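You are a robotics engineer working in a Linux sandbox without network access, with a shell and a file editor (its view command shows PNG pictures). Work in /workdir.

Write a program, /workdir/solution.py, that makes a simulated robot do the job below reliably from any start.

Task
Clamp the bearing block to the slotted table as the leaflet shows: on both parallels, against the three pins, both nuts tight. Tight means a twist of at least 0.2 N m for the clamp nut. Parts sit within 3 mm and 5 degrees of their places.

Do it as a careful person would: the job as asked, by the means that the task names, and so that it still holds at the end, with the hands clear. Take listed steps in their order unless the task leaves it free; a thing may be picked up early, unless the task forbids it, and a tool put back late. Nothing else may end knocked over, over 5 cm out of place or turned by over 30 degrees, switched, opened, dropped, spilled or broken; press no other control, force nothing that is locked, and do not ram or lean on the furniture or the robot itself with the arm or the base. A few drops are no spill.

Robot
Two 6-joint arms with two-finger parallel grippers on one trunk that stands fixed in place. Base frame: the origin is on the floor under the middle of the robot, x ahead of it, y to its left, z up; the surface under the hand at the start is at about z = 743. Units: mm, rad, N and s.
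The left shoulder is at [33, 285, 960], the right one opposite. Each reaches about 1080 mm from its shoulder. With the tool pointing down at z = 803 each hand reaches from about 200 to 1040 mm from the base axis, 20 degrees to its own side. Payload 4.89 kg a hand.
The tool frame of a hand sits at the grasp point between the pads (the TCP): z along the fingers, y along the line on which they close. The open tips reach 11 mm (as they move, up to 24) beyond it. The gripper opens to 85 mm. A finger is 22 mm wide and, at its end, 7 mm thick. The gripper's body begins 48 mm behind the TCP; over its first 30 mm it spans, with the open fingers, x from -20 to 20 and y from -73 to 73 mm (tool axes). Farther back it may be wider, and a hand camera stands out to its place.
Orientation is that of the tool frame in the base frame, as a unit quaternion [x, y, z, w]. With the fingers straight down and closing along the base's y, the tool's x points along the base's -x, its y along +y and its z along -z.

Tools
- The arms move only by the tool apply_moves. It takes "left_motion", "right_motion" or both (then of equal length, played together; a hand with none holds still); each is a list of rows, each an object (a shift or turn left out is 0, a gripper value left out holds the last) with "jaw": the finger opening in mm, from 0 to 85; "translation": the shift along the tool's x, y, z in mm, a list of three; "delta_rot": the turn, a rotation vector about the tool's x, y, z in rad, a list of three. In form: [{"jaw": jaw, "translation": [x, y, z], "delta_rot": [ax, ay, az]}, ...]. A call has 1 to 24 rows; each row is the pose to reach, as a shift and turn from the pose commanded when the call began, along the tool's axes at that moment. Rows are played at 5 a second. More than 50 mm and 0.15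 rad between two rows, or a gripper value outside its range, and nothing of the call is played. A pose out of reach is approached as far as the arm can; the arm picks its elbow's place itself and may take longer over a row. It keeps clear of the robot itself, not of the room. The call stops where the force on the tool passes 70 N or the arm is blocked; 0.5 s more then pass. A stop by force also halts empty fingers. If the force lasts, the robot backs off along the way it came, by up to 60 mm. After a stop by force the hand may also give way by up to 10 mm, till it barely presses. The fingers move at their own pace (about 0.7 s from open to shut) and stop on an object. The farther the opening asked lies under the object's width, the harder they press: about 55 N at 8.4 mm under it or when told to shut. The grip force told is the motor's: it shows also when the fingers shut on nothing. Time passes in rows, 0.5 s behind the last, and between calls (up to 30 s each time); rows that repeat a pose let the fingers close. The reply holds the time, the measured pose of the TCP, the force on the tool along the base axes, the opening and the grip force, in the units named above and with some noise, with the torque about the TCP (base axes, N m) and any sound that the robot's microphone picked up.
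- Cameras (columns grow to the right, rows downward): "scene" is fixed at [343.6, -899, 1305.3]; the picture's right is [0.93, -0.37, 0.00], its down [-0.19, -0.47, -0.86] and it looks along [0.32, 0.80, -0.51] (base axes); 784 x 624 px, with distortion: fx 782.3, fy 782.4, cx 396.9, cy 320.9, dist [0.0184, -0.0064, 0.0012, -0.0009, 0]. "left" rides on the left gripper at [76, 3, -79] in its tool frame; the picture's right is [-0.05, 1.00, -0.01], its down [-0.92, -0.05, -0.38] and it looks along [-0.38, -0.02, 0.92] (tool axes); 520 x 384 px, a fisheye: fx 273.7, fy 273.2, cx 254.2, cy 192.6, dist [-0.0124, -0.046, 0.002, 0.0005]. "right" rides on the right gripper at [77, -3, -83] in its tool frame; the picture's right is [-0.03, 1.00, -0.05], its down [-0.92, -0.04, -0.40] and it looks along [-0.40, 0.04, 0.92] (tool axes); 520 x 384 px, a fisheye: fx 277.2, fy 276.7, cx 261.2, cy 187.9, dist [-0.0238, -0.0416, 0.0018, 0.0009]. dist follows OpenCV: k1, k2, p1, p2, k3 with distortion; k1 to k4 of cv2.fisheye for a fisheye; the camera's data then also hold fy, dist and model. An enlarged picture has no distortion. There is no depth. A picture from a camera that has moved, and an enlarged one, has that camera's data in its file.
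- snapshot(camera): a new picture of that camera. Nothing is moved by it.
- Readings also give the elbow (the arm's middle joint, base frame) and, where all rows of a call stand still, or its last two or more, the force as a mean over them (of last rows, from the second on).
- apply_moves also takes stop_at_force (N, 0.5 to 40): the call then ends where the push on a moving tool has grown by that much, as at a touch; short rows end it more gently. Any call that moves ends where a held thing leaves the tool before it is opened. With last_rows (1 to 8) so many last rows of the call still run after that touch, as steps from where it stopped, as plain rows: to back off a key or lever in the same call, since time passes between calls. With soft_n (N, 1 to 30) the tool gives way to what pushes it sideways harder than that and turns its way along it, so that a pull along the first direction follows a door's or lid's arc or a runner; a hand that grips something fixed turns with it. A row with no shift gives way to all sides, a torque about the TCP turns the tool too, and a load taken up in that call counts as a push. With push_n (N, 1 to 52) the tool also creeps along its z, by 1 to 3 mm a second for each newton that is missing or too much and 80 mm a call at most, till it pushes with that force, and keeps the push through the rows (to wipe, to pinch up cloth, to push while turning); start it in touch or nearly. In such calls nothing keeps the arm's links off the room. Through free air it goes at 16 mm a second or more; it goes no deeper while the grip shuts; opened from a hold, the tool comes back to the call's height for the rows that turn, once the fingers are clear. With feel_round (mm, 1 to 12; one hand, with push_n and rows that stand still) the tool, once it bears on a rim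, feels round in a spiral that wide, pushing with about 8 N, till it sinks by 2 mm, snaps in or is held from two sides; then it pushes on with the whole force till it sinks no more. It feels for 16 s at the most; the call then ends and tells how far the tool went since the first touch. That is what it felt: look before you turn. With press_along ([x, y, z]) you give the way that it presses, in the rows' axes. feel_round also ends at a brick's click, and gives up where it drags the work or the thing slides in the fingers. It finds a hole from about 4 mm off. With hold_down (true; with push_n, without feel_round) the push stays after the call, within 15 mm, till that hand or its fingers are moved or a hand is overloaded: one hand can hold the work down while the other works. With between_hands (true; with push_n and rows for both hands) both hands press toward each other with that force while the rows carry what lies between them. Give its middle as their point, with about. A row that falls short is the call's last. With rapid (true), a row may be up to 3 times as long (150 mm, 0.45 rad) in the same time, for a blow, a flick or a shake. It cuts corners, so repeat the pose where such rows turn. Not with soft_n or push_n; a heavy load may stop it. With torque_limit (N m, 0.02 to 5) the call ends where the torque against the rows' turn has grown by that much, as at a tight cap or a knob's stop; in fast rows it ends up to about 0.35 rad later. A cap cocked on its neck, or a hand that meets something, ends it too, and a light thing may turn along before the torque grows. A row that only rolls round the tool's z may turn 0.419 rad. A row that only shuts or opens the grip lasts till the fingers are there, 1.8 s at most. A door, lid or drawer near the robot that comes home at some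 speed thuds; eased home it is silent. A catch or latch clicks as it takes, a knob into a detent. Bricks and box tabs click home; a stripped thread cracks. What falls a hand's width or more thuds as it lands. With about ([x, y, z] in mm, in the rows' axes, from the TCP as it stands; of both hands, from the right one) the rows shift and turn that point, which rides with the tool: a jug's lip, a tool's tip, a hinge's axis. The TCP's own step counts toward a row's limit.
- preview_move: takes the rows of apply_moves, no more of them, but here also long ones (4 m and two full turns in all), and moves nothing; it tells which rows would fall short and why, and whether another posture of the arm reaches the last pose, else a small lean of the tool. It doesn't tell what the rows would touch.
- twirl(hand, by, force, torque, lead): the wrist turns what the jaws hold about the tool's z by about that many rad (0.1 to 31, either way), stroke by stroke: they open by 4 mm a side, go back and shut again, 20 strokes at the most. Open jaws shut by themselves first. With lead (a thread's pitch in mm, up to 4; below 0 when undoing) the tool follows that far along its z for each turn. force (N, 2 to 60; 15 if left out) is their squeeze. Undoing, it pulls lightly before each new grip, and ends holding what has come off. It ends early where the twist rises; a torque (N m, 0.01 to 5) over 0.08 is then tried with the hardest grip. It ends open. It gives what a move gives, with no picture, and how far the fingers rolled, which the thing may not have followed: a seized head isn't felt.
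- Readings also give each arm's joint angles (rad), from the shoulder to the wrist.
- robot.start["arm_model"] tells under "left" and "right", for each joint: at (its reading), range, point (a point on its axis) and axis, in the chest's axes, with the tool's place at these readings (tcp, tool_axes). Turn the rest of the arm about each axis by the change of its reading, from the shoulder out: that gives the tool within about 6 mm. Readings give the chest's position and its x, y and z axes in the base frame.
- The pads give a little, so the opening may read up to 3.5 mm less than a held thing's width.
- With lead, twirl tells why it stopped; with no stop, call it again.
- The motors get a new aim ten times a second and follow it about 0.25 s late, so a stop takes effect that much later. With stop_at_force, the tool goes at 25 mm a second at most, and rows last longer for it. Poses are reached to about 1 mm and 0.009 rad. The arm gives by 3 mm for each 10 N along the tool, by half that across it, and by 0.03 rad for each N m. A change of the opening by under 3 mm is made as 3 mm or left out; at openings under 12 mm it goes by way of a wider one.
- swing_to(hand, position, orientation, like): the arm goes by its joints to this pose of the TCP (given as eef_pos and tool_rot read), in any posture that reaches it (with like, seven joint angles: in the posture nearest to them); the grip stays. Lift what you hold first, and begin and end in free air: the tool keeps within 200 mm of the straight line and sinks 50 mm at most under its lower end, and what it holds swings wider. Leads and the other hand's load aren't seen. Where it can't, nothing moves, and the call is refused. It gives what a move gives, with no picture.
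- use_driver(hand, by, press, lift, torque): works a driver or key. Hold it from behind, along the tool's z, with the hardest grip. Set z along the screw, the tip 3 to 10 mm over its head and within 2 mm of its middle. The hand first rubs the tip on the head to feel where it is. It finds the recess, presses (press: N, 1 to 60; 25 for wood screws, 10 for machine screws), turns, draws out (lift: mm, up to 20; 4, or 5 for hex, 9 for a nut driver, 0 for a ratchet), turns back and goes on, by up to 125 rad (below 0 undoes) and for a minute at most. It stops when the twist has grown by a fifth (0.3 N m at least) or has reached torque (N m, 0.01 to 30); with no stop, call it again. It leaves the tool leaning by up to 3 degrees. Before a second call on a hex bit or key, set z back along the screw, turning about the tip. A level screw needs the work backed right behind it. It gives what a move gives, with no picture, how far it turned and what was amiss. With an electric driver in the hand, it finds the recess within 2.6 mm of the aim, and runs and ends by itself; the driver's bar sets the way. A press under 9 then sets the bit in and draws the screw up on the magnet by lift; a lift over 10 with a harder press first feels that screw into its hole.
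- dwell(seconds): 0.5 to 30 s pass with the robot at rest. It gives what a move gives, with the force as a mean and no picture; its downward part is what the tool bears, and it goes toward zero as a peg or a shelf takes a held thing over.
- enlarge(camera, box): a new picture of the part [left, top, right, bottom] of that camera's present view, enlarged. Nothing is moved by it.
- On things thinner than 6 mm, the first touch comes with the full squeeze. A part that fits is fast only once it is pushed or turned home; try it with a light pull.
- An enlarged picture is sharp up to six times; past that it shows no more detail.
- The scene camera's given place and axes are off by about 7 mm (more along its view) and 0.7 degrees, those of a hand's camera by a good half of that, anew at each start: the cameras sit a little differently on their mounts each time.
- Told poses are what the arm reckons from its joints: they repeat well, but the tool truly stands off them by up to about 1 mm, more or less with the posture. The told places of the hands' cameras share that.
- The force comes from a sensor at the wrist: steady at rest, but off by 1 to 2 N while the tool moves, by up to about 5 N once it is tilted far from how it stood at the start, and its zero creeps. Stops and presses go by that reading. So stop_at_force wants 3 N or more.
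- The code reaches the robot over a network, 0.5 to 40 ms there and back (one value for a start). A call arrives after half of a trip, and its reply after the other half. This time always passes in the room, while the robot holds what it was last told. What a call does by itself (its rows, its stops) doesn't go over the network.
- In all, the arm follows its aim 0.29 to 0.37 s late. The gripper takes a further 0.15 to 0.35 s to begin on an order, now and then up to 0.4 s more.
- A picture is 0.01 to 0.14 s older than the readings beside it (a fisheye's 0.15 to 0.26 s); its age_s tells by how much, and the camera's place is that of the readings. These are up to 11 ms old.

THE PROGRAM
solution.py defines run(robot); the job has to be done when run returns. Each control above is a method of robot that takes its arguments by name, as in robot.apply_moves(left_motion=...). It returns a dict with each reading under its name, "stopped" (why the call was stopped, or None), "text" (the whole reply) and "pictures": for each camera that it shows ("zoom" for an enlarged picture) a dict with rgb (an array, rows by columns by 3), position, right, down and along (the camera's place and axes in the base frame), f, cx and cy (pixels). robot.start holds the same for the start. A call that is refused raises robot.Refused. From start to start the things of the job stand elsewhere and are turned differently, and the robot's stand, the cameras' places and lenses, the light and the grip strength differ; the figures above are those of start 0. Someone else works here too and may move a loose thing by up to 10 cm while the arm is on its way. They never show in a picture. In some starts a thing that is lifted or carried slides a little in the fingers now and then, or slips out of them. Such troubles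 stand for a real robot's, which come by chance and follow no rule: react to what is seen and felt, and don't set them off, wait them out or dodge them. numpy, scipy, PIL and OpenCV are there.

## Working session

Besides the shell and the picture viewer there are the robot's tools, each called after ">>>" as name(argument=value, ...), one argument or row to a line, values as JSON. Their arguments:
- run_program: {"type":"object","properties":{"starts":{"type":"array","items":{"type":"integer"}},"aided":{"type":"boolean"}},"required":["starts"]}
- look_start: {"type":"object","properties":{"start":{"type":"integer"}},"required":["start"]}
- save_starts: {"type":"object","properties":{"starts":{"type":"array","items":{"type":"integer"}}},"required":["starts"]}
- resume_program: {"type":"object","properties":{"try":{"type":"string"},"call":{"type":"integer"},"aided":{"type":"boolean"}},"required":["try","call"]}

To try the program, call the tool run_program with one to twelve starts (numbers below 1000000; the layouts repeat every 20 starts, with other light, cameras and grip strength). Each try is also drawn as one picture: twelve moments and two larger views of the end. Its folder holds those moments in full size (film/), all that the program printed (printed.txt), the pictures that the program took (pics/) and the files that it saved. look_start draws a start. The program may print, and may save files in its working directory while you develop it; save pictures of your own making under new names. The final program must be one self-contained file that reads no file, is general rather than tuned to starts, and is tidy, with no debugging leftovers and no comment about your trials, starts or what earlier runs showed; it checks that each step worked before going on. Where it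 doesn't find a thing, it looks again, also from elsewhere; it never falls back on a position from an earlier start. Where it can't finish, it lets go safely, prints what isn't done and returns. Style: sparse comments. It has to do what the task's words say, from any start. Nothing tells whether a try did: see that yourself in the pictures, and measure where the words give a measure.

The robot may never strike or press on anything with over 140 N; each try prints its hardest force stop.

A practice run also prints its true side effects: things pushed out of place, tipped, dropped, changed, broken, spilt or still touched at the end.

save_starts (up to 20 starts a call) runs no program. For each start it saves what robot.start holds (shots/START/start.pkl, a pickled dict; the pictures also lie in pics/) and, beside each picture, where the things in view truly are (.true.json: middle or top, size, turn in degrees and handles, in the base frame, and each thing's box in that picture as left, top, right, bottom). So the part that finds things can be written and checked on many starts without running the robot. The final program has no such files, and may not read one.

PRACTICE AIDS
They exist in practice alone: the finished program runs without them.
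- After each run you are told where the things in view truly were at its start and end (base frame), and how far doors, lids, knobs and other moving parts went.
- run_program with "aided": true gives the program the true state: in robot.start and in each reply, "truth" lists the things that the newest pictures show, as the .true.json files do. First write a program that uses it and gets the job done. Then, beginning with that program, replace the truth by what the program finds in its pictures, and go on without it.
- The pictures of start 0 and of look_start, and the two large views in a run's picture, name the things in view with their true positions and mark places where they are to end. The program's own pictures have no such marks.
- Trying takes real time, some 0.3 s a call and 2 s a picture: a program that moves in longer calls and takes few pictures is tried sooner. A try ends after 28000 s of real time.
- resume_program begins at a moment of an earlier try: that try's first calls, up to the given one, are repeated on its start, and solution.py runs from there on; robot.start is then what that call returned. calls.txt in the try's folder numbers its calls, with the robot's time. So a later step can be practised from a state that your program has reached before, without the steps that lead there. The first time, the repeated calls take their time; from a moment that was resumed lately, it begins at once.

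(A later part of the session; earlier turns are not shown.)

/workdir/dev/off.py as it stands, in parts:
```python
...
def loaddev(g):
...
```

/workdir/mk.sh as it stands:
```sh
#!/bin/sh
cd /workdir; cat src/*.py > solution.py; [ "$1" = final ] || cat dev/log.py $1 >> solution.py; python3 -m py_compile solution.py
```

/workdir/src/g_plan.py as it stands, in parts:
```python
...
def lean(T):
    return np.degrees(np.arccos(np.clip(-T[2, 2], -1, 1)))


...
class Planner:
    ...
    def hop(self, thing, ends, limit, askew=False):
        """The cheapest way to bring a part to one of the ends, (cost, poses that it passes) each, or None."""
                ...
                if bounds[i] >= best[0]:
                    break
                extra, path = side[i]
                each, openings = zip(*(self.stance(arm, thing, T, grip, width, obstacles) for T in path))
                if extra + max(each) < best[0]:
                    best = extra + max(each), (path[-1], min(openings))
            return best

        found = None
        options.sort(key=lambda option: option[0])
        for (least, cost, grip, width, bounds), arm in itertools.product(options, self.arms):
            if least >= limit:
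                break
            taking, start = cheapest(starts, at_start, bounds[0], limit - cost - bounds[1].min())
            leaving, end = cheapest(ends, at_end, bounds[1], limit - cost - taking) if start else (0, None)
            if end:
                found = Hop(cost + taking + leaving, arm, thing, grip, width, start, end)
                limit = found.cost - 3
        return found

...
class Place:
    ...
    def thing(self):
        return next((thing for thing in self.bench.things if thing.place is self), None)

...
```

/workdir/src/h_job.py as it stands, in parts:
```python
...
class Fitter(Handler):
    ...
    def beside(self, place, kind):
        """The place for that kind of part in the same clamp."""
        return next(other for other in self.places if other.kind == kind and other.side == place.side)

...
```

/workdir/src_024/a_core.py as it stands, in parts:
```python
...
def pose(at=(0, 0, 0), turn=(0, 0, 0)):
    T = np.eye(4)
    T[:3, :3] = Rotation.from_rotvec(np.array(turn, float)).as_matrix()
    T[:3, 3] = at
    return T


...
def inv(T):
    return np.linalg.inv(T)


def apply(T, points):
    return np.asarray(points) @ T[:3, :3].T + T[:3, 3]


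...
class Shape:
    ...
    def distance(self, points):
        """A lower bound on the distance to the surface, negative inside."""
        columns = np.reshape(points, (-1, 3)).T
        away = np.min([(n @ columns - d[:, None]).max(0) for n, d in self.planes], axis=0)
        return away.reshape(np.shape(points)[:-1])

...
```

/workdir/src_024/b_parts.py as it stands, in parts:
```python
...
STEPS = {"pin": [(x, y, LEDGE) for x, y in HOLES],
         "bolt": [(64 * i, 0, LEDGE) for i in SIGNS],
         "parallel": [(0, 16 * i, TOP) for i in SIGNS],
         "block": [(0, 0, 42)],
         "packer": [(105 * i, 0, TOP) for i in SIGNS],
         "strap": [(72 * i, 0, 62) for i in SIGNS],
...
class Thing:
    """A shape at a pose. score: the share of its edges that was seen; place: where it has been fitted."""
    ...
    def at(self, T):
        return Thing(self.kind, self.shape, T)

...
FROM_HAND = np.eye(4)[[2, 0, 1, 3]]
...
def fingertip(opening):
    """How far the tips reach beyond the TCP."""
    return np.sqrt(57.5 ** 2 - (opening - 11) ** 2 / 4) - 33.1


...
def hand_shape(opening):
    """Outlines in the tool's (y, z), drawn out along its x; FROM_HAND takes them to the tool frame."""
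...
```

```bash
cd /workdir && python3 - <<'E'
p='src/g_plan.py'; s=open(p).read()
s=s.replace('''        found = None
        options.sort(key=lambda option: option[0])
        for (least, cost, grip, width, bounds), arm in itertools.product(options, self.arms):
            if least >= limit:
                break
''','''        def pinches(other):
            hands = (Thing("hand", hand_shape(width), thing.T @ S @ grip @ FROM_HAND) for S in same)
            return any(hand.distance(other.points).min() < 2 for hand in hands)

        found, burden = None, self.bench.burden(thing)
        options.sort(key=lambda option: option[0])
        for (least, cost, grip, width, bounds), arm in itertools.product(options, self.arms):
            if least >= limit:
                break
            if any(map(pinches, burden)):
                continue
''')
open(p,'w').write(s)
E
sed -n 1,60p dev/resume.py; ls dev; sed -n 1,112p src/f_detect.py
```

```text
# ======== dev: resume from a logged event (v/resume.txt: run event arm [search])
def survey(self):
    run, e, hand, *more = open('/workdir/v/resume.txt').read().split()
    d = pickle.load(open('/workdir/runs/%s/dev.pkl' % run, 'rb')); e = int(e)
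    arms = {a.name: a for a in self.arms}
    for n, a in arms.items(): a.fix, a.bias, a.mount = d['arms'][n]; a.aim = a.tool; a.mounts = [a.mount] * 50
    self.arm = arms[hand]
    def view(n):
        v = d['views'][n]; t = v['told']; a = arms[v['arm']]; keep = a.reading; a.reading = dict(keep); a.reading[a.name + '_opening'] = v['opening']
        w = View(dict(rgb=cv2.imdecode(v['png'], 1), right=t[:3, 0], down=t[:3, 1], along=t[:3, 2], position=t[:3, 3], f=v['focal'][0], fy=v['focal'][1], cx=v['centre'][0] + .5, cy=v['centre'][1] + .5, model=v['model'], dist=v['dist']), a)
        a.reading = keep; w.n = len(VIEWS); VIEWS.append(v); return w
    T, s, L, _ = d['bench']; B = self.bench = Bench(T, s, L @ inv(FROM_HAND)); self.planner = Planner(B, self.arms)
    _detect(B, [view(n) for n in d['events'][0][1]]); B.things = []
    places = [Place(B, k, *p) for k, ps in STEPS.items() for p in ps]
    Job.places = property(lambda self: places, lambda self, v: None)
    for k, P, p in d['events'][e][2]:
        t = Thing(k, B.shapes[k], P, 0.8); t.place = None if p is None else places[p]; B.things.append(t)
    good = [ev for ev in d['events'][:e] if ev[0] == 'verify' and len([1 for k, P, p in ev[2] if k in STEPS]) == 14 and all(p is not None for k, P, p in ev[2] if B.over_table(P[:3, 3]))]
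    for ev in good[:1] + good[-1:]:
        self.records.append(([view(n) for n in ev[1]], B.others()[:3] + [places[p].thing for k, P, p in ev[2] if p is not None and places[p].thing]))
    if more: self.width = 30; self.recover(Dropped('resumed'))
Job.survey = survey
_spy = Spy.__init__
def spy(self, robot):
    _spy(self, robot); old = pickle.load(open('/workdir/runs/%s/dev.pkl' % open('/workdir/v/resume.txt').read().split()[0], 'rb'))['start']
    self.start = {**old, **robot.start, 'pictures': old['pictures'], 'arm_model': old['arm_model']}
Spy.__init__ = spy
base0.py
creep.py
drop.py
e1.py
e2.py
e3.py
e4.py
ed.py
ev.py
h1.py
h2.py
hall.py
hu.py
lg.sh
log.py
m1.py
mc.py
meas.py
nutdata.py
off.py
pair.py
proof.py
rep.py
resume.py
sheet.py
show.py
slips.py
snug.py
strap.py
t1.py
t10.py
t2.py
t20.py
t21.py
t22.py
t23.py
t24.py
t25.py
t3.py
t30.py
t31.py
t32.py
t33.py
t4.py
t5.py
t6.py
t7.py
t8.py
t9.py
truth.py
tw.py
u.py


# ---------------------------------------------------------------- finding the parts

CELL = 2


def oddness(view, bench_points):
    """For each pixel, from 0 to 1, how little it looks like the green bench around it."""
    tones = view.tones
    colour = np.dstack([tones.mean(2), greenness(tones), tones[..., 2] - tones[..., 0]])
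    pixels = view.project(bench_points)
    pixels = pixels[view.covers(pixels)]
    bench = np.zeros(view.room.shape, np.uint8)
    bench[tuple(np.int32(pixels).T[::-1])] = 1
    bench = (cv2.dilate(bench, np.ones((15, 15))) > 0) & (view.room > 4) if len(pixels) > 20 else view.room > 4
    around = np.median(colour[bench], axis=0)
    for limits, blur in (((0.6, 0.08, 0.15), 20), ((0.2, 0.05, 0.1), 12)):
        like = np.float32((abs(colour - around) < limits).all(2) & bench)[..., None]
        sums = cv2.blur(cv2.blur(np.dstack([like * colour, like]), (2 * blur,) * 2), (2 * blur,) * 2)
        around = (sums[..., :3] + 0.02 * around) / (sums[..., 3:] + 0.02)
    light, green, blue = np.moveaxis(colour - around, 2, 0)
    return ramp(np.sqrt((light / 0.3) ** 2 + (np.minimum(green, 0) / 0.1) ** 2 + (blue / 0.22) ** 2), 0.45, 1.1)


def solidity(views, grid):
    """For a grid of points, how surely all views show something there, and how many views show the place."""
    total, least, count = np.zeros((3,) + grid.shape[:2], np.float32)
    least += 1
    for view in views:
        near = norm((grid - view.eye)[..., :2]) < 1.25 * (view.eye - grid)[..., 2]
        for box in ndimage.find_objects(near.astype(int)):
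            pixels = view.project(grid[box])
            covered, odd = view.covers(pixels, 6) & near[box], sample(view.odd, pixels)
            total[box] += covered * odd
            count[box] += covered
            least[box] = np.minimum(least[box], np.where(covered, odd, 1))
    return np.float32((count >= 2) * (0.7 * ramp(total / np.maximum(count, 1), 0.4, 1) + 0.3 * least)), count


def shadow(shape, T, corner, size):
    """The cells that a shape covers from above, in a grid of that size that begins at that corner."""
    mask = np.zeros(size, np.uint8)
    for corners in shape.corners:
        cells = (apply(T, corners)[:, :2] - corner) / CELL
        cv2.fillConvexPoly(mask, cv2.convexHull(np.int32(16 * cells[:, ::-1])), 1, shift=4)
    return mask > 0


def grown(mask, by):
    return cv2.distanceTransform(np.uint8(~mask), cv2.DIST_L2, 3) * CELL <= by


def best_overlap(patch, shape, rest, yaws):
    """Where a shape's shadow covers the patch best: the merit, the cell and the yaw."""
    half = int(shape.radius / CELL) + 5
    places = []
    for yaw in yaws:
        inside = shadow(shape, flat(0, 0, 0, yaw) @ rest, -half * CELL, (2 * half + 1,) * 2)
        outside = grown(inside, 7) & ~inside
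        merit = cv2.filter2D(patch, -1, np.float32(inside / inside.sum() - outside / outside.sum()),
                             borderType=cv2.BORDER_CONSTANT)
        places.append((merit.max(), np.unravel_index(merit.argmax(), merit.shape), yaw))
    return max(places)


def nearest_views(views, point, count=6):
    seeing = [view for view in views if view.covers(view.project(point[None]), 12)[0]]
    return sorted(seeing, key=lambda view: norm(view.eye - point))[:count]


class Bench:
    """What stands where. Grids are laid out in the table's frame."""

    def __init__(self, table, scale, leaflet):
        self.scale = scale
        self.shapes = {kind: Shape(*drawing, scale) for kind, drawing in DRAWINGS.items()}
        self.table = Thing("table", table_shape(scale), table)
        foot = flat(*leaflet[:2, 3], table[2, 3], heading(leaflet[:3, 0]))
        self.leaflet = Thing("leaflet", STAND, foot @ FROM_HAND)
        self.walls = Thing("walls", WALLS, table)
        self.things, self.riddles, self.clutter = [], [], np.zeros((0, 3))
        self.cells = ground(-590, 600, -270, 410, 0, CELL)
        self.bare = np.zeros(self.cells.shape[:2], bool)

    @property
    def height(self):
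        return self.table.T[2, 3]

    def others(self, *left_out):
        return [thing for thing in [self.table, self.leaflet, self.walls] + self.things if thing not in left_out]

    def around(self, thing, within=70):
        return [other for other in self.others(thing) if other.distance(thing.middle) < thing.shape.radius + within]

    def footprint(self, thing):
        return shadow(thing.shape, inv(self.table.T) @ thing.T, self.cells[0, 0, :2], self.bare.shape)

    def covered(self, things, margin):
        return grown(np.any([self.footprint(thing) for thing in things], axis=0), margin)

    def over_table(self, point, margin=0.0):
        return (abs(apply(inv(self.table.T), point))[:2] < np.multiply((154, 75), self.scale) + margin).all()

    def missing(self):
        return [kind for kind, spots in STEPS.items() for _ in spots[sum(t.kind == kind for t in self.things):]]

    def surplus(self, thing):
        """Whether all parts of its kind are known already, and were seen more clearly."""
        better = [t for t in self.things if t.kind == thing.kind and (t.place or t.score > thing.score + 0.1)]
        return thing.kind in STEPS and len(better) >= len(STEPS[thing.kind])
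```

```bash
cd /workdir && sh mk.sh final && cat dev/ev.py | head -40; ls runs/*/dev.pkl | wc -l; ls runs/*/dev.pkl | tr '\n' ' '
```

```text
from dev.off import *
def crops(views,things,c,r,n=250,dots=True,others=()):
    ims=[]
    for v in views:
        p=v.project(c[None])[0]; rr=r*v.focal[0]/norm(c-v.eye); k=n/2/rr; M=np.array([[k,0,n/2-k*p[0]],[0,k,n/2-k*p[1]]])
        im=cv2.warpAffine((255*(v.rgb/255.)**.65).astype(np.uint8),M,(n,n),flags=cv2.INTER_CUBIC)
        for t in things if dots else []:
            m=Match(v,t.shape,t.T,1,[o for o in others if o is not t])
            for q,g in zip(v.project(apply(t.T,m.points)),m.strength*(abs(m.offsets)<1.2)): cv2.circle(im,tuple((16*(M@[*q,1])).astype(int)),12,(0,255,255) if g>.5 else (255,0,0),-1,cv2.LINE_AA,4)
        ims.append(im)
    return ims
if __name__=='__main__':
    job,V,B,d=loaddev(sys.argv[1]); name,views,extra=atevent(job,V,d,int(sys.argv[2])); ims=[]
    for a in sys.argv[3:]:
        k,i=a.split(':'); t=[t for t in B.things if t.kind==k][int(i)]
        for dots in (False,True): ims+=crops(views,[t],t.middle,t.shape.radius*1.15,dots=dots,others=B.others())
    sheet(ims,'a',len(views))
55
runs/007_start12/dev.pkl runs/008_start0/dev.pkl runs/008_start12/dev.pkl runs/008_start19/dev.pkl runs/011_start1/dev.pkl runs/011_start17/dev.pkl runs/011_start18/dev.pkl runs/011_start2/dev.pkl runs/011_start7/dev.pkl runs/012_start25/dev.pkl runs/012_start26/dev.pkl runs/012_start30/dev.pkl runs/012_start33/dev.pkl runs/012_start35/dev.pkl runs/012_start36/dev.pkl runs/013_start41/dev.pkl runs/013_start42/dev.pkl runs/013_start43/dev.pkl runs/013_start44/dev.pkl runs/013_start45/dev.pkl runs/013_start46/dev.pkl runs/014_start47/dev.pkl runs/014_start48/dev.pkl runs/014_start49/dev.pkl runs/014_start50/dev.pkl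 runs/014_start51/dev.pkl runs/014_start52/dev.pkl runs/015_start53/dev.pkl runs/015_start54/dev.pkl runs/015_start55/dev.pkl runs/015_start56/dev.pkl runs/015_start57/dev.pkl runs/015_start58/dev.pkl runs/017_start57/dev.pkl runs/018_start57/dev.pkl runs/019_start54/dev.pkl runs/020_start54/dev.pkl runs/021_start59/dev.pkl runs/021_start60/dev.pkl runs/021_start61/dev.pkl runs/021_start62/dev.pkl runs/021_start76/dev.pkl runs/021_start78/dev.pkl runs/022_start78/dev.pkl runs/023_start63/dev.pkl runs/023_start64/dev.pkl runs/023_start65/dev.pkl runs/023_start66/dev.pkl runs/023_start67/dev.pkl runs/023_start68/dev.pkl runs/028_start83/dev.pkl runs/032_start67/dev.pkl runs/032_start68/dev.pkl runs/032_start78/dev.pkl runs/032_start83/dev.pkl 
```

```bash
cd /workdir && cat dev/off.py
```

```text
import glob,time,sys
from dev.u import *
exec(''.join(open(f).read() for f in sorted(glob.glob('/workdir/src/*.py'))))
np.set_printoptions(suppress=True,linewidth=170,precision=2)
RUNS=sorted(glob.glob('/workdir/runs/00[56]_*'),key=lambda r:int(r.split('start')[1]))
def load(run):
    st,L=pickle.load(open(run+'/log.pkl','rb'))
    class R: start=st
    arms={n:Arm(R,n) for n in ('left','right')}; V=[]; truth={}
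    for tag,n,rd,p,tr in L:
        a=arms[n]; a.reading=rd; a.note_mount(p); v=View(p,a); v.tag=tag; V.append(v)
        for t in tr or []: truth[t['name'],tuple(t['centre'])]=t
    for t in st['truth']: truth[t['name'],tuple(t['centre'])]=t
    return list(arms.values()),V,list(truth.values())
def loadcal(run):
    arms,V,truth=load(run); c=pickle.load(open(run+'/cal.pkl','rb'))
    for a,(f,b) in zip(arms,c['arms']): a.fix,a.bias=f,b
    for v in V: v.mask_hand()
    return arms,V,truth,c['T'],c['s'],c['leaf']
def overlay(v,items,k=2,mask=False):
    im=(255*(v.rgb/255.)**.7).astype(np.uint8)
    if mask: im[(v.room>0)&(v.room<1.2)]=(0,255,255)
    im=cv2.resize(im,None,fx=k,fy=k,interpolation=cv2.INTER_CUBIC)
    for S,T in items:
        i,o=S.visible_edges(apply(inv(T),v.eye))
        for p in (v.project(apply(T,S.points[i]))+.5)*k-.5: cv2.circle(im,tuple((p*16).astype(int)),6,(255,0,0),-1,cv2.LINE_AA,4)
    return im
def loadbench(run):
    st,L=pickle.load(open(run+'/log.pkl','rb'))
    class R: start=st
    arms=[Arm(R,n) for n in ('left','right')]; c=pickle.load(open(run+'/cal.pkl','rb'))
    B=Bench(c['T'],c['s'],c['leaf']); th,B.clutter,B.bare=pickle.load(open(run+'/det.pkl','rb'))
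    B.clutter=B.clutter[apply(inv(B.table.T),B.clutter)[:,0]>400]
    for k,T in th:
        if T[2,3]<B.height+4: T[2,3]=B.height-B.shapes[k].low[2]
        B.things.append(Thing(k,B.shapes[k],T))
    return arms,B
def loaddev(g):
    d=loadpkl(g)
    class R: start=d['start']
    job=Job(R); arms={a.name:a for a in job.arms}
    for n,a in arms.items(): a.fix,a.bias,a.mount=d['arms'][n]
    class VV(dict):
        def __missing__(s,n):
            v=d['views'][n]; t=v['told']; a=arms[v['arm']]; a.reading=dict(a.reading); a.reading[a.name+'_opening']=v['opening']
            w=View(dict(rgb=v['rgb'],right=t[:3,0],down=t[:3,1],along=t[:3,2],position=t[:3,3],f=v['focal'][0],fy=v['focal'][1],cx=v['centre'][0]+.5,cy=v['centre'][1]+.5,model=v['model'],dist=v['dist']),a); w.call=v['call']; return w
    T,s,L,th=d['bench']; B=Bench(T,s,L@inv(FROM_HAND)); B.things=[Thing(k,B.shapes[k],P) for k,P in th]
    job.bench=B; job.planner=Planner(B,job.arms); job.places=[Place(B,k,*p) for k,ps in STEPS.items() for p in ps]
    return job,VV(),B,d
def atevent(job,V,d,e):
    name,vs,th,extra=d['events'][e]; B=job.bench; B.things=[]
    for k,T,p in th:
        t=Thing(k,B.shapes[k],T); t.place=None if p is None else job.places[p]; B.things.append(t)
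    return name,[V[n] for n in vs],extra
```

```bash
cd /workdir && cat > dev/n1.py <<'E'
from dev.off import *
for g in sorted(glob.glob('runs/01[345]_*/dev.pkl')+glob.glob('runs/021_start[56]*/dev.pkl')):
    g=g.split('/')[1]
    job,V,B,d=loaddev(g)
    B.things=[t for t in B.things if t.kind not in STEPS]
    for p in job.places:
        t=p.model.at(p.T); t.place=p; B.things.append(t)
    out=[]
    for p in job.places[-4:-2]:
        s=p.thing; s.T=p.T@pose(-1.5*X); t0=time.time()
        h=job.planner.hop(s,[(0,[p.T@pose(.7*X)])],200)
        n=job.planner.hop(job.beside(p,'nut').thing,[(0,[job.beside(p,'nut').T])],200)
        tip=lambda h: apply(inv(p.T)@h.end@h.grip,fingertip(h.width)*Z)/B.scale
        out.append('%s c%.0f tip %.0f,%.0f lean %.0f nut %s %.1fs'%(h.arm.name[0],h.cost,tip(h)[0],tip(h)[2],lean(h.end@h.grip),n and n.arm.name[0],time.time()-t0) if h else 'NONE')
    print(g,'%.2f'%B.scale,' | '.join(out),flush=True)
E
timeout 550 python3 -m dev.n1
```

```text
013_start41 1.07 r c12 tip -11,3 lean 0 nut r 0.3s | r c10 tip -11,1 lean 0 nut r 0.3s
013_start42 1.05 l c22 tip -20,1 lean 0 nut l 0.3s | l c21 tip -20,3 lean 0 nut l 0.2s
013_start43 0.96 r c24 tip -20,3 lean 0 nut l 0.3s | l c20 tip -20,3 lean 0 nut l 0.3s
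013_start44 0.95 r c21 tip -20,3 lean 0 nut r 0.3s | l c20 tip -20,3 lean 0 nut r 0.3s
013_start45 0.98 r c26 tip -20,3 lean 0 nut r 0.3s | l c24 tip -20,3 lean 0 nut l 0.3s
013_start46 1.00 r c18 tip -20,3 lean 0 nut l 0.3s | l c21 tip -20,3 lean 0 nut l 0.3s
014_start47 1.06 l c18 tip -11,1 lean 0 nut l 0.2s | l c12 tip -11,3 lean 0 nut l 0.2s
014_start48 0.96 r c26 tip -20,3 lean 0 nut r 0.3s | l c29 tip -20,3 lean 0 nut l 0.3s
014_start49 1.00 r c21 tip -20,3 lean 0 nut r 0.3s | l c26 tip -20,3 lean 0 nut r 0.3s
014_start50 1.01 r c24 tip -20,3 lean 0 nut r 0.3s | l c24 tip -20,3 lean 0 nut l 0.3s
014_start51 0.98 l c23 tip -20,1 lean 0 nut l 0.3s | l c20 tip -20,3 lean 0 nut l 0.2s
014_start52 1.01 r c20 tip -20,3 lean 0 nut r 0.3s | l c20 tip -20,3 lean 0 nut l 0.3s
015_start53 0.98 r c21 tip -20,3 lean 0 nut r 0.3s | l c21 tip -20,3 lean 0 nut r 0.3s
015_start54 0.95 r c20 tip -20,3 lean 0 nut r 0.3s | l c28 tip -20,3 lean 0 nut l 0.3s
015_start55 0.95 r c27 tip -20,3 lean 0 nut l 0.4s | l c26 tip -20,3 lean 0 nut l 0.3s
015_start56 0.95 r c24 tip -20,3 lean 0 nut l 0.3s | l c20 tip -20,3 lean 0 nut l 0.2s
015_start57 1.01 r c30 tip -20,3 lean 0 nut r 0.3s | l c28 tip -20,3 lean 0 nut l 0.3s
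015_start58 1.05 r c21 tip -20,3 lean 0 nut r 0.2s | r c25 tip -20,1 lean 0 nut r 0.3s
021_start59 1.00 r c20 tip -20,3 lean 0 nut r 0.3s | l c20 tip -20,3 lean 0 nut l 0.2s
021_start60 1.04 r c22 tip -20,3 lean 0 nut r 0.3s | l c26 tip -20,3 lean 0 nut l 0.3s
021_start61 1.07 r c12 tip -11,3 lean 0 nut r 0.2s | r c10 tip -11,1 lean 0 nut r 0.3s
021_start62 1.05 l c13 tip -11,1 lean 0 nut l 0.2s | l c12 tip -11,3 lean 0 nut l 0.2s
```

```bash
cd /workdir && sed -i 's/return any(hand.distance(other.points).min() < 2 for hand in hands)/return any(hand.distance(other.points).min() < 5 for hand in hands)/' src/g_plan.py && timeout 550 python3 -m dev.n1 | cut -c1-140 && sed -i 's/s.T=p.T@pose(-1.5\*X)/s.T=p.T@pose(3*X)/' dev/n1.py && timeout 250 python3 -m dev.n1 | cut -c1-140 && sh mk.sh dev/creep.py
```

```text
013_start41 1.07 r c21 tip -20,3 lean 0 nut r 0.3s | r c20 tip -20,1 lean 0 nut r 0.3s
013_start42 1.05 l c22 tip -20,1 lean 0 nut l 0.3s | l c21 tip -20,3 lean 0 nut l 0.2s
013_start43 0.96 r c24 tip -20,3 lean 0 nut l 0.3s | l c20 tip -20,3 lean 0 nut l 0.2s
013_start44 0.95 r c21 tip -20,3 lean 0 nut r 0.3s | l c20 tip -20,3 lean 0 nut r 0.3s
013_start45 0.98 r c26 tip -20,3 lean 0 nut r 0.3s | l c24 tip -20,3 lean 0 nut l 0.3s
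013_start46 1.00 r c18 tip -20,3 lean 0 nut l 0.3s | l c21 tip -20,3 lean 0 nut l 0.2s
014_start47 1.06 l c27 tip -20,1 lean 0 nut l 0.3s | l c21 tip -20,3 lean 0 nut l 0.2s
014_start48 0.96 r c26 tip -20,3 lean 0 nut r 0.3s | l c29 tip -20,3 lean 0 nut l 0.3s
014_start49 1.00 r c21 tip -20,3 lean 0 nut r 0.3s | l c26 tip -20,3 lean 0 nut r 0.3s
014_start50 1.01 r c24 tip -20,3 lean 0 nut r 0.3s | l c24 tip -20,3 lean 0 nut l 0.3s
014_start51 0.98 l c23 tip -20,1 lean 0 nut l 0.3s | l c20 tip -20,3 lean 0 nut l 0.2s
014_start52 1.01 r c20 tip -20,3 lean 0 nut r 0.3s | l c20 tip -20,3 lean 0 nut l 0.2s
015_start53 0.98 r c21 tip -20,3 lean 0 nut r 0.3s | l c21 tip -20,3 lean 0 nut r 0.3s
015_start54 0.95 r c20 tip -20,3 lean 0 nut r 0.3s | l c28 tip -20,3 lean 0 nut l 0.3s
015_start55 0.95 r c27 tip -20,3 lean 0 nut l 0.4s | l c26 tip -20,3 lean 0 nut l 0.3s
015_start56 0.95 r c24 tip -20,3 lean 0 nut l 0.3s | l c20 tip -20,3 lean 0 nut l 0.3s
015_start57 1.01 r c30 tip -20,3 lean 0 nut r 0.3s | l c28 tip -20,3 lean 0 nut l 0.3s
015_start58 1.05 r c21 tip -20,3 lean 0 nut r 0.3s | r c25 tip -20,1 lean 0 nut r 0.3s
021_start59 1.00 r c20 tip -20,3 lean 0 nut r 0.3s | l c20 tip -20,3 lean 0 nut l 0.2s
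021_start60 1.04 r c22 tip -20,3 lean 0 nut r 0.3s | l c26 tip -20,3 lean 0 nut l 0.3s
021_start61 1.07 r c21 tip -20,3 lean 0 nut r 0.3s | r c20 tip -20,1 lean 0 nut r 0.3s
021_start62 1.05 l c22 tip -20,1 lean 0 nut l 0.3s | l c21 tip -20,3 lean 0 nut l 0.3s
013_start41 1.07 r c31 tip -25,3 lean 0 nut r 0.3s | r c30 tip -25,1 lean 0 nut r 0.3s
013_start42 1.05 l c32 tip -25,1 lean 0 nut l 0.3s | l c31 tip -25,3 lean 0 nut l 0.3s
013_start43 0.96 r c34 tip -26,3 lean 0 nut l 0.4s | l c30 tip -26,3 lean 0 nut l 0.3s
013_start44 0.95 r c31 tip -26,3 lean 0 nut r 0.3s | l c30 tip -26,3 lean 0 nut r 0.3s
013_start45 0.98 r c36 tip -25,3 lean 0 nut r 0.3s | l c34 tip -25,3 lean 0 nut l 0.3s
013_start46 1.00 r c28 tip -25,3 lean 0 nut l 0.3s | l c32 tip -25,3 lean 0 nut l 0.3s
014_start47 1.06 l c37 tip -25,1 lean 0 nut l 0.3s | l c31 tip -25,3 lean 0 nut l 0.3s
014_start48 0.96 r c36 tip -25,3 lean 0 nut r 0.3s | l c39 tip -25,3 lean 0 nut l 0.3s
014_start49 1.00 r c31 tip -25,3 lean 0 nut r 0.3s | l c36 tip -25,3 lean 0 nut r 0.3s
014_start50 1.01 r c34 tip -25,3 lean 0 nut r 0.3s | l c34 tip -25,3 lean 0 nut l 0.3s
014_start51 0.98 l c33 tip -25,1 lean 0 nut l 0.3s | l c30 tip -25,3 lean 0 nut l 0.3s
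014_start52 1.01 r c30 tip -25,3 lean 0 nut r 0.3s | l c30 tip -25,3 lean 0 nut l 0.3s
015_start53 0.98 r c31 tip -25,3 lean 0 nut r 0.3s | l c31 tip -25,3 lean 0 nut r 0.3s
015_start54 0.95 r c30 tip -26,3 lean 0 nut r 0.3s | l c38 tip -26,3 lean 0 nut l 0.4s
015_start55 0.95 r c37 tip -26,3 lean 0 nut l 0.4s | l c36 tip -26,3 lean 0 nut l 0.3s
015_start56 0.95 r c34 tip -26,3 lean 0 nut l 0.3s | l c30 tip -26,3 lean 0 nut l 0.3s
015_start57 1.01 r c40 tip -25,3 lean 0 nut r 0.3s | l c38 tip -25,3 lean 0 nut l 0.3s
015_start58 1.05 r c31 tip -25,3 lean 0 nut r 0.3s | r c35 tip -25,1 lean 0 nut r 0.3s
021_start59 1.00 r c30 tip -25,3 lean 0 nut r 0.3s | l c30 tip -25,3 lean 0 nut l 0.3s
021_start60 1.04 r c32 tip -25,3 lean 0 nut r 0.3s | l c35 tip -25,3 lean 0 nut l 0.3s
021_start61 1.07 r c31 tip -25,3 lean 0 nut r 0.3s | r c30 tip -25,1 lean 0 nut r 0.3s
021_start62 1.05 l c32 tip -25,1 lean 0 nut l 0.3s | l c31 tip -25,3 lean 0 nut l 0.3s
```

```bash
cd /workdir && grep -n "def pinches" -A4 solution.py && tail -22 solution.py && python3 -m py_compile solution.py && echo ok
```

```text
1283:        def pinches(other):
1284-            hands = (Thing("hand", hand_shape(width), thing.T @ S @ grip @ FROM_HAND) for S in same)
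1285-            return any(hand.distance(other.points).min() < 5 for hand in hands)
1286-
1287-        found, burden = None, self.bench.burden(thing)
    return v
_look2 = Arm.look
Arm.look = look


# ======== dev: practise the strap repair. Straps are set off on purpose; the left nut is slackened at its first snug.
_set_strap = Job.set_strap
def set_strap(self, T, place):
    sign = 1 if self.bench.scale * 1000 % 2 < 1 else -1
    _set_strap(self, shifted(T, place.T[:3, 0] * (2.9 if place.side > 0 else 1.3 * sign)), place)
Job.set_strap = set_strap
_suits = Place.suits
SEEN = []
def suits(self, thing, shift, turn):
    if all(p.thing for p in JOB[0].places[-2:]): SEEN.append(1)
    return _suits(self, thing, shift + 3 * (self.kind == 'strap' and not SEEN), turn)
Place.suits = suits
_no = Job.nut_offset
def nut_offset(self, place, tool):
    force = sys._getframe(1).f_code.co_name == 'run_down' and place.side < 0 and self.beside(place, 'strap').nudges == 3
    return _no(self, place, tool) + 9 * force * place.T[:3, 0]
Job.nut_offset = nut_offset
ok
```

>>> run_program(
  starts=[67,68,78,83],
  aided=true,
)

```text
start 67: the program ran to its end; ended at 1333 s after 677 calls; force stops 0; side effects: none; picture: runs/033_start67/film.png
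truly, at the start (base frame, mm): bearing block middle [931.0, -107.0, 745.0], turned 87.0 degrees; stop pin middle [749.0, 616.0, 757.0], turned -5.0 degrees; stop pin middle [882.0, 457.0, 757.0], turned 127.0 degrees; stop pin middle [769.0, 400.0, 757.0], turned 116.0 degrees; tee bolt middle [674.0, 472.0, 771.0], turned -72.0 degrees; ground parallel middle [611.0, 269.0, 742.0], turned -126.0 degrees; stepped packer middle [885.0, 522.0, 758.0], turned -84.0 degrees; slotted strap middle [631.0, 124.0, 741.0], turned -90.0 degrees; tee bolt middle [707.0, 14.0, 771.0], turned -79.0 degrees; ground parallel middle [549.0, 388.0, 742.0], turned 75.0 degrees; stepped packer middle [832.0, -188.0, 758.0], turned -149.0 degrees; slotted strap middle [917.0, 1.0, 741.0], turned -162.0 degrees; clamp nut middle [657.0, 552.0, 742.0], turned -27.0 degrees; clamp nut middle [997.0, -129.0, 742.0], turned -110.0 degrees; die spring middle [853.0, -294.0, 760.0], turned -125.0 degrees
truly, at the end (base frame, mm): bearing block middle [778.0, 206.0, 790.0], turned 102.0 degrees; stop pin middle [803.0, 242.0, 771.0], turned -29.0 degrees; stop pin middle [816.0, 185.0, 771.0], turned 126.0 degrees; tee bolt middle [762.0, 272.0, 785.0], turned -81.0 degrees; ground parallel middle [760.0, 203.0, 772.0], turned 102.0 degrees; stepped packer middle [753.0, 314.0, 788.0], turned 103.0 degrees; slotted strap middle [794.0, 131.0, 807.0], turned -78.0 degrees; tee bolt middle [792.0, 138.0, 785.0], turned -81.0 degrees; ground parallel middle [794.0, 210.0, 772.0], turned -77.0 degrees; stepped packer middle [802.0, 96.0, 788.0], turned -77.0 degrees; slotted strap middle [760.0, 281.0, 807.0], turned 103.0 degrees; clamp nut middle [762.0, 272.0, 820.0], turned 160.0 degrees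; clamp nut middle [792.0, 138.0, 820.0], turned 119.0 degrees
calls 677 pics 204 real 1380

start 68: the program ran to its end; ended at 1305 s after 659 calls; force stops 0; side effects: none; picture: runs/033_start68/film.png
truly, at the start (base frame, mm): bearing block middle [904.0, -217.0, 748.0], turned -85.0 degrees; stop pin middle [655.0, 182.0, 758.0], turned 142.0 degrees; stop pin middle [730.0, 146.0, 758.0], turned 70.0 degrees; stop pin middle [918.0, 113.0, 758.0], turned -87.0 degrees; tee bolt middle [747.0, 222.0, 771.0], turned -90.0 degrees; ground parallel middle [599.0, 50.0, 745.0], turned 170.0 degrees; stepped packer middle [729.0, 418.0, 759.0], turned -110.0 degrees; slotted strap middle [634.0, 117.0, 744.0], turned -26.0 degrees; tee bolt middle [690.0, -255.0, 771.0], turned -65.0 degrees; ground parallel middle [1034.0, -257.0, 745.0], turned -52.0 degrees; stepped packer middle [688.0, -362.0, 759.0], turned 99.0 degrees; slotted strap middle [618.0, -204.0, 744.0], turned 172.0 degrees; clamp nut middle [630.0, 246.0, 745.0], turned 148.0 degrees; clamp nut middle [661.0, -467.0, 745.0], turned 132.0 degrees; dowel block middle [903.0, 226.0, 749.0], turned -63.0 degrees
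truly, at the end (base frame, mm): bearing block middle [777.0, -50.0, 788.0], turned 91.0 degrees; stop pin middle [806.0, -22.0, 771.0], turned 138.0 degrees; tee bolt middle [775.0, 12.0, 784.0], turned -91.0 degrees; ground parallel middle [762.0, -51.0, 772.0], turned 92.0 degrees; stepped packer middle [774.0, 51.0, 786.0], turned 92.0 degrees; slotted strap middle [776.0, 19.0, 804.0], turned 91.0 degrees; tee bolt middle [779.0, -111.0, 784.0], turned 89.0 degrees; ground parallel middle [792.0, -50.0, 772.0], turned -89.0 degrees; stepped packer middle [780.0, -152.0, 786.0], turned -88.0 degrees; slotted strap middle [779.0, -119.0, 804.0], turned -88.0 degrees; clamp nut middle [775.0, 12.0, 816.0], turned -98.0 degrees; clamp nut middle [779.0, -111.0, 816.0], turned -34.0 degrees
calls 659 pics 196 real 1366

start 78: the program ran to its end; ended at 1450 s after 761 calls; force stops 0; side effects: none; picture: runs/033_start78/film.png
truly, at the start (base frame, mm): bearing block middle [754.0, -540.0, 746.0], turned -116.0 degrees; stop pin middle [1027.0, 83.0, 758.0], turned 130.0 degrees; stop pin middle [947.0, -36.0, 758.0], turned 69.0 degrees; stop pin middle [818.0, 39.0, 758.0], turned -115.0 degrees; tee bolt middle [696.0, 52.0, 772.0], turned -78.0 degrees; ground parallel middle [611.0, -36.0, 743.0], turned -168.0 degrees; stepped packer middle [685.0, 104.0, 759.0], turned 115.0 degrees; slotted strap middle [586.0, 20.0, 742.0], turned -137.0 degrees; tee bolt middle [774.0, -420.0, 772.0], turned -88.0 degrees; ground parallel middle [617.0, -133.0, 743.0], turned 16.0 degrees; stepped packer middle [599.0, -323.0, 759.0], turned 46.0 degrees; slotted strap middle [599.0, -470.0, 742.0], turned -14.0 degrees; clamp nut middle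 [816.0, 240.0, 743.0], turned 139.0 degrees; clamp nut middle [638.0, -615.0, 743.0], turned -6.0 degrees; die spring middle [609.0, -676.0, 761.0], turned -147.0 degrees; guide pillar middle [686.0, -718.0, 792.0], turned -50.0 degrees
truly, at the end (base frame, mm): bearing block middle [746.0, -173.0, 790.0], turned -102.0 degrees; stop pin middle [783.0, -151.0, 772.0], turned 100.0 degrees; tee bolt middle [759.0, -107.0, 786.0], turned -105.0 degrees; ground parallel middle [761.0, -177.0, 773.0], turned -102.0 degrees; stepped packer middle [768.0, -64.0, 788.0], turned 78.0 degrees; slotted strap middle [729.0, -245.0, 807.0], turned -102.0 degrees; tee bolt middle [731.0, -238.0, 786.0], turned 75.0 degrees; ground parallel middle [728.0, -169.0, 773.0], turned 78.0 degrees; stepped packer middle [723.0, -280.0, 788.0], turned -102.0 degrees; slotted strap middle [761.0, -100.0, 807.0], turned 77.0 degrees; clamp nut middle [759.0, -107.0, 821.0], turned -60.0 degrees; clamp nut middle [731.0, -238.0, 821.0], turned -172.0 degrees
calls 761 pics 211 real 1738

start 83: the program ran to its end; ended at 1402 s after 747 calls; force stops 0; side effects: none; picture: runs/033_start83/film.png
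truly, at the start (base frame, mm): bearing block middle [794.0, -234.0, 741.0], turned 18.0 degrees; stop pin middle [636.0, 373.0, 751.0], turned -134.0 degrees; stop pin middle [648.0, 302.0, 751.0], turned -103.0 degrees; stop pin middle [693.0, 261.0, 751.0], turned 79.0 degrees; tee bolt middle [566.0, 264.0, 764.0], turned -106.0 degrees; ground parallel middle [827.0, 242.0, 738.0], turned -99.0 degrees; stepped packer middle [837.0, 333.0, 752.0], turned 19.0 degrees; slotted strap middle [544.0, 120.0, 737.0], turned 84.0 degrees; tee bolt middle [757.0, -182.0, 764.0], turned -95.0 degrees; ground parallel middle [588.0, 5.0, 738.0], turned 63.0 degrees; stepped packer middle [572.0, -78.0, 752.0], turned -109.0 degrees; slotted strap middle [618.0, -219.0, 737.0], turned 31.0 degrees; clamp nut middle [634.0, 433.0, 738.0], turned 18.0 degrees; clamp nut middle [723.0, -208.0, 738.0], turned 178.0 degrees; dowel block middle [744.0, 313.0, 742.0], turned -48.0 degrees; die spring middle [715.0, -409.0, 757.0], turned -109.0 degrees
truly, at the end (base frame, mm): bearing block middle [688.0, 77.0, 781.0], turned 96.0 degrees; stop pin middle [720.0, 53.0, 764.0], turned -132.0 degrees; stop pin middle [715.0, 107.0, 764.0], turned -127.0 degrees; ground parallel middle [704.0, 79.0, 764.0], turned 96.0 degrees; stepped packer middle [678.0, 176.0, 779.0], turned 96.0 degrees; slotted strap middle [681.0, 145.0, 796.0], turned 96.0 degrees; tee bolt middle [695.0, 14.0, 777.0], turned -86.0 degrees; ground parallel middle [673.0, 76.0, 764.0], turned 96.0 degrees; stepped packer middle [700.0, -23.0, 779.0], turned -84.0 degrees; slotted strap middle [696.0, 6.0, 796.0], turned -83.0 degrees; clamp nut middle [681.0, 139.0, 809.0], turned 121.0 degrees;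 clamp nut middle [695.0, 14.0, 808.0], turned 4.0 degrees
calls 747 pics 224 real 1470
```

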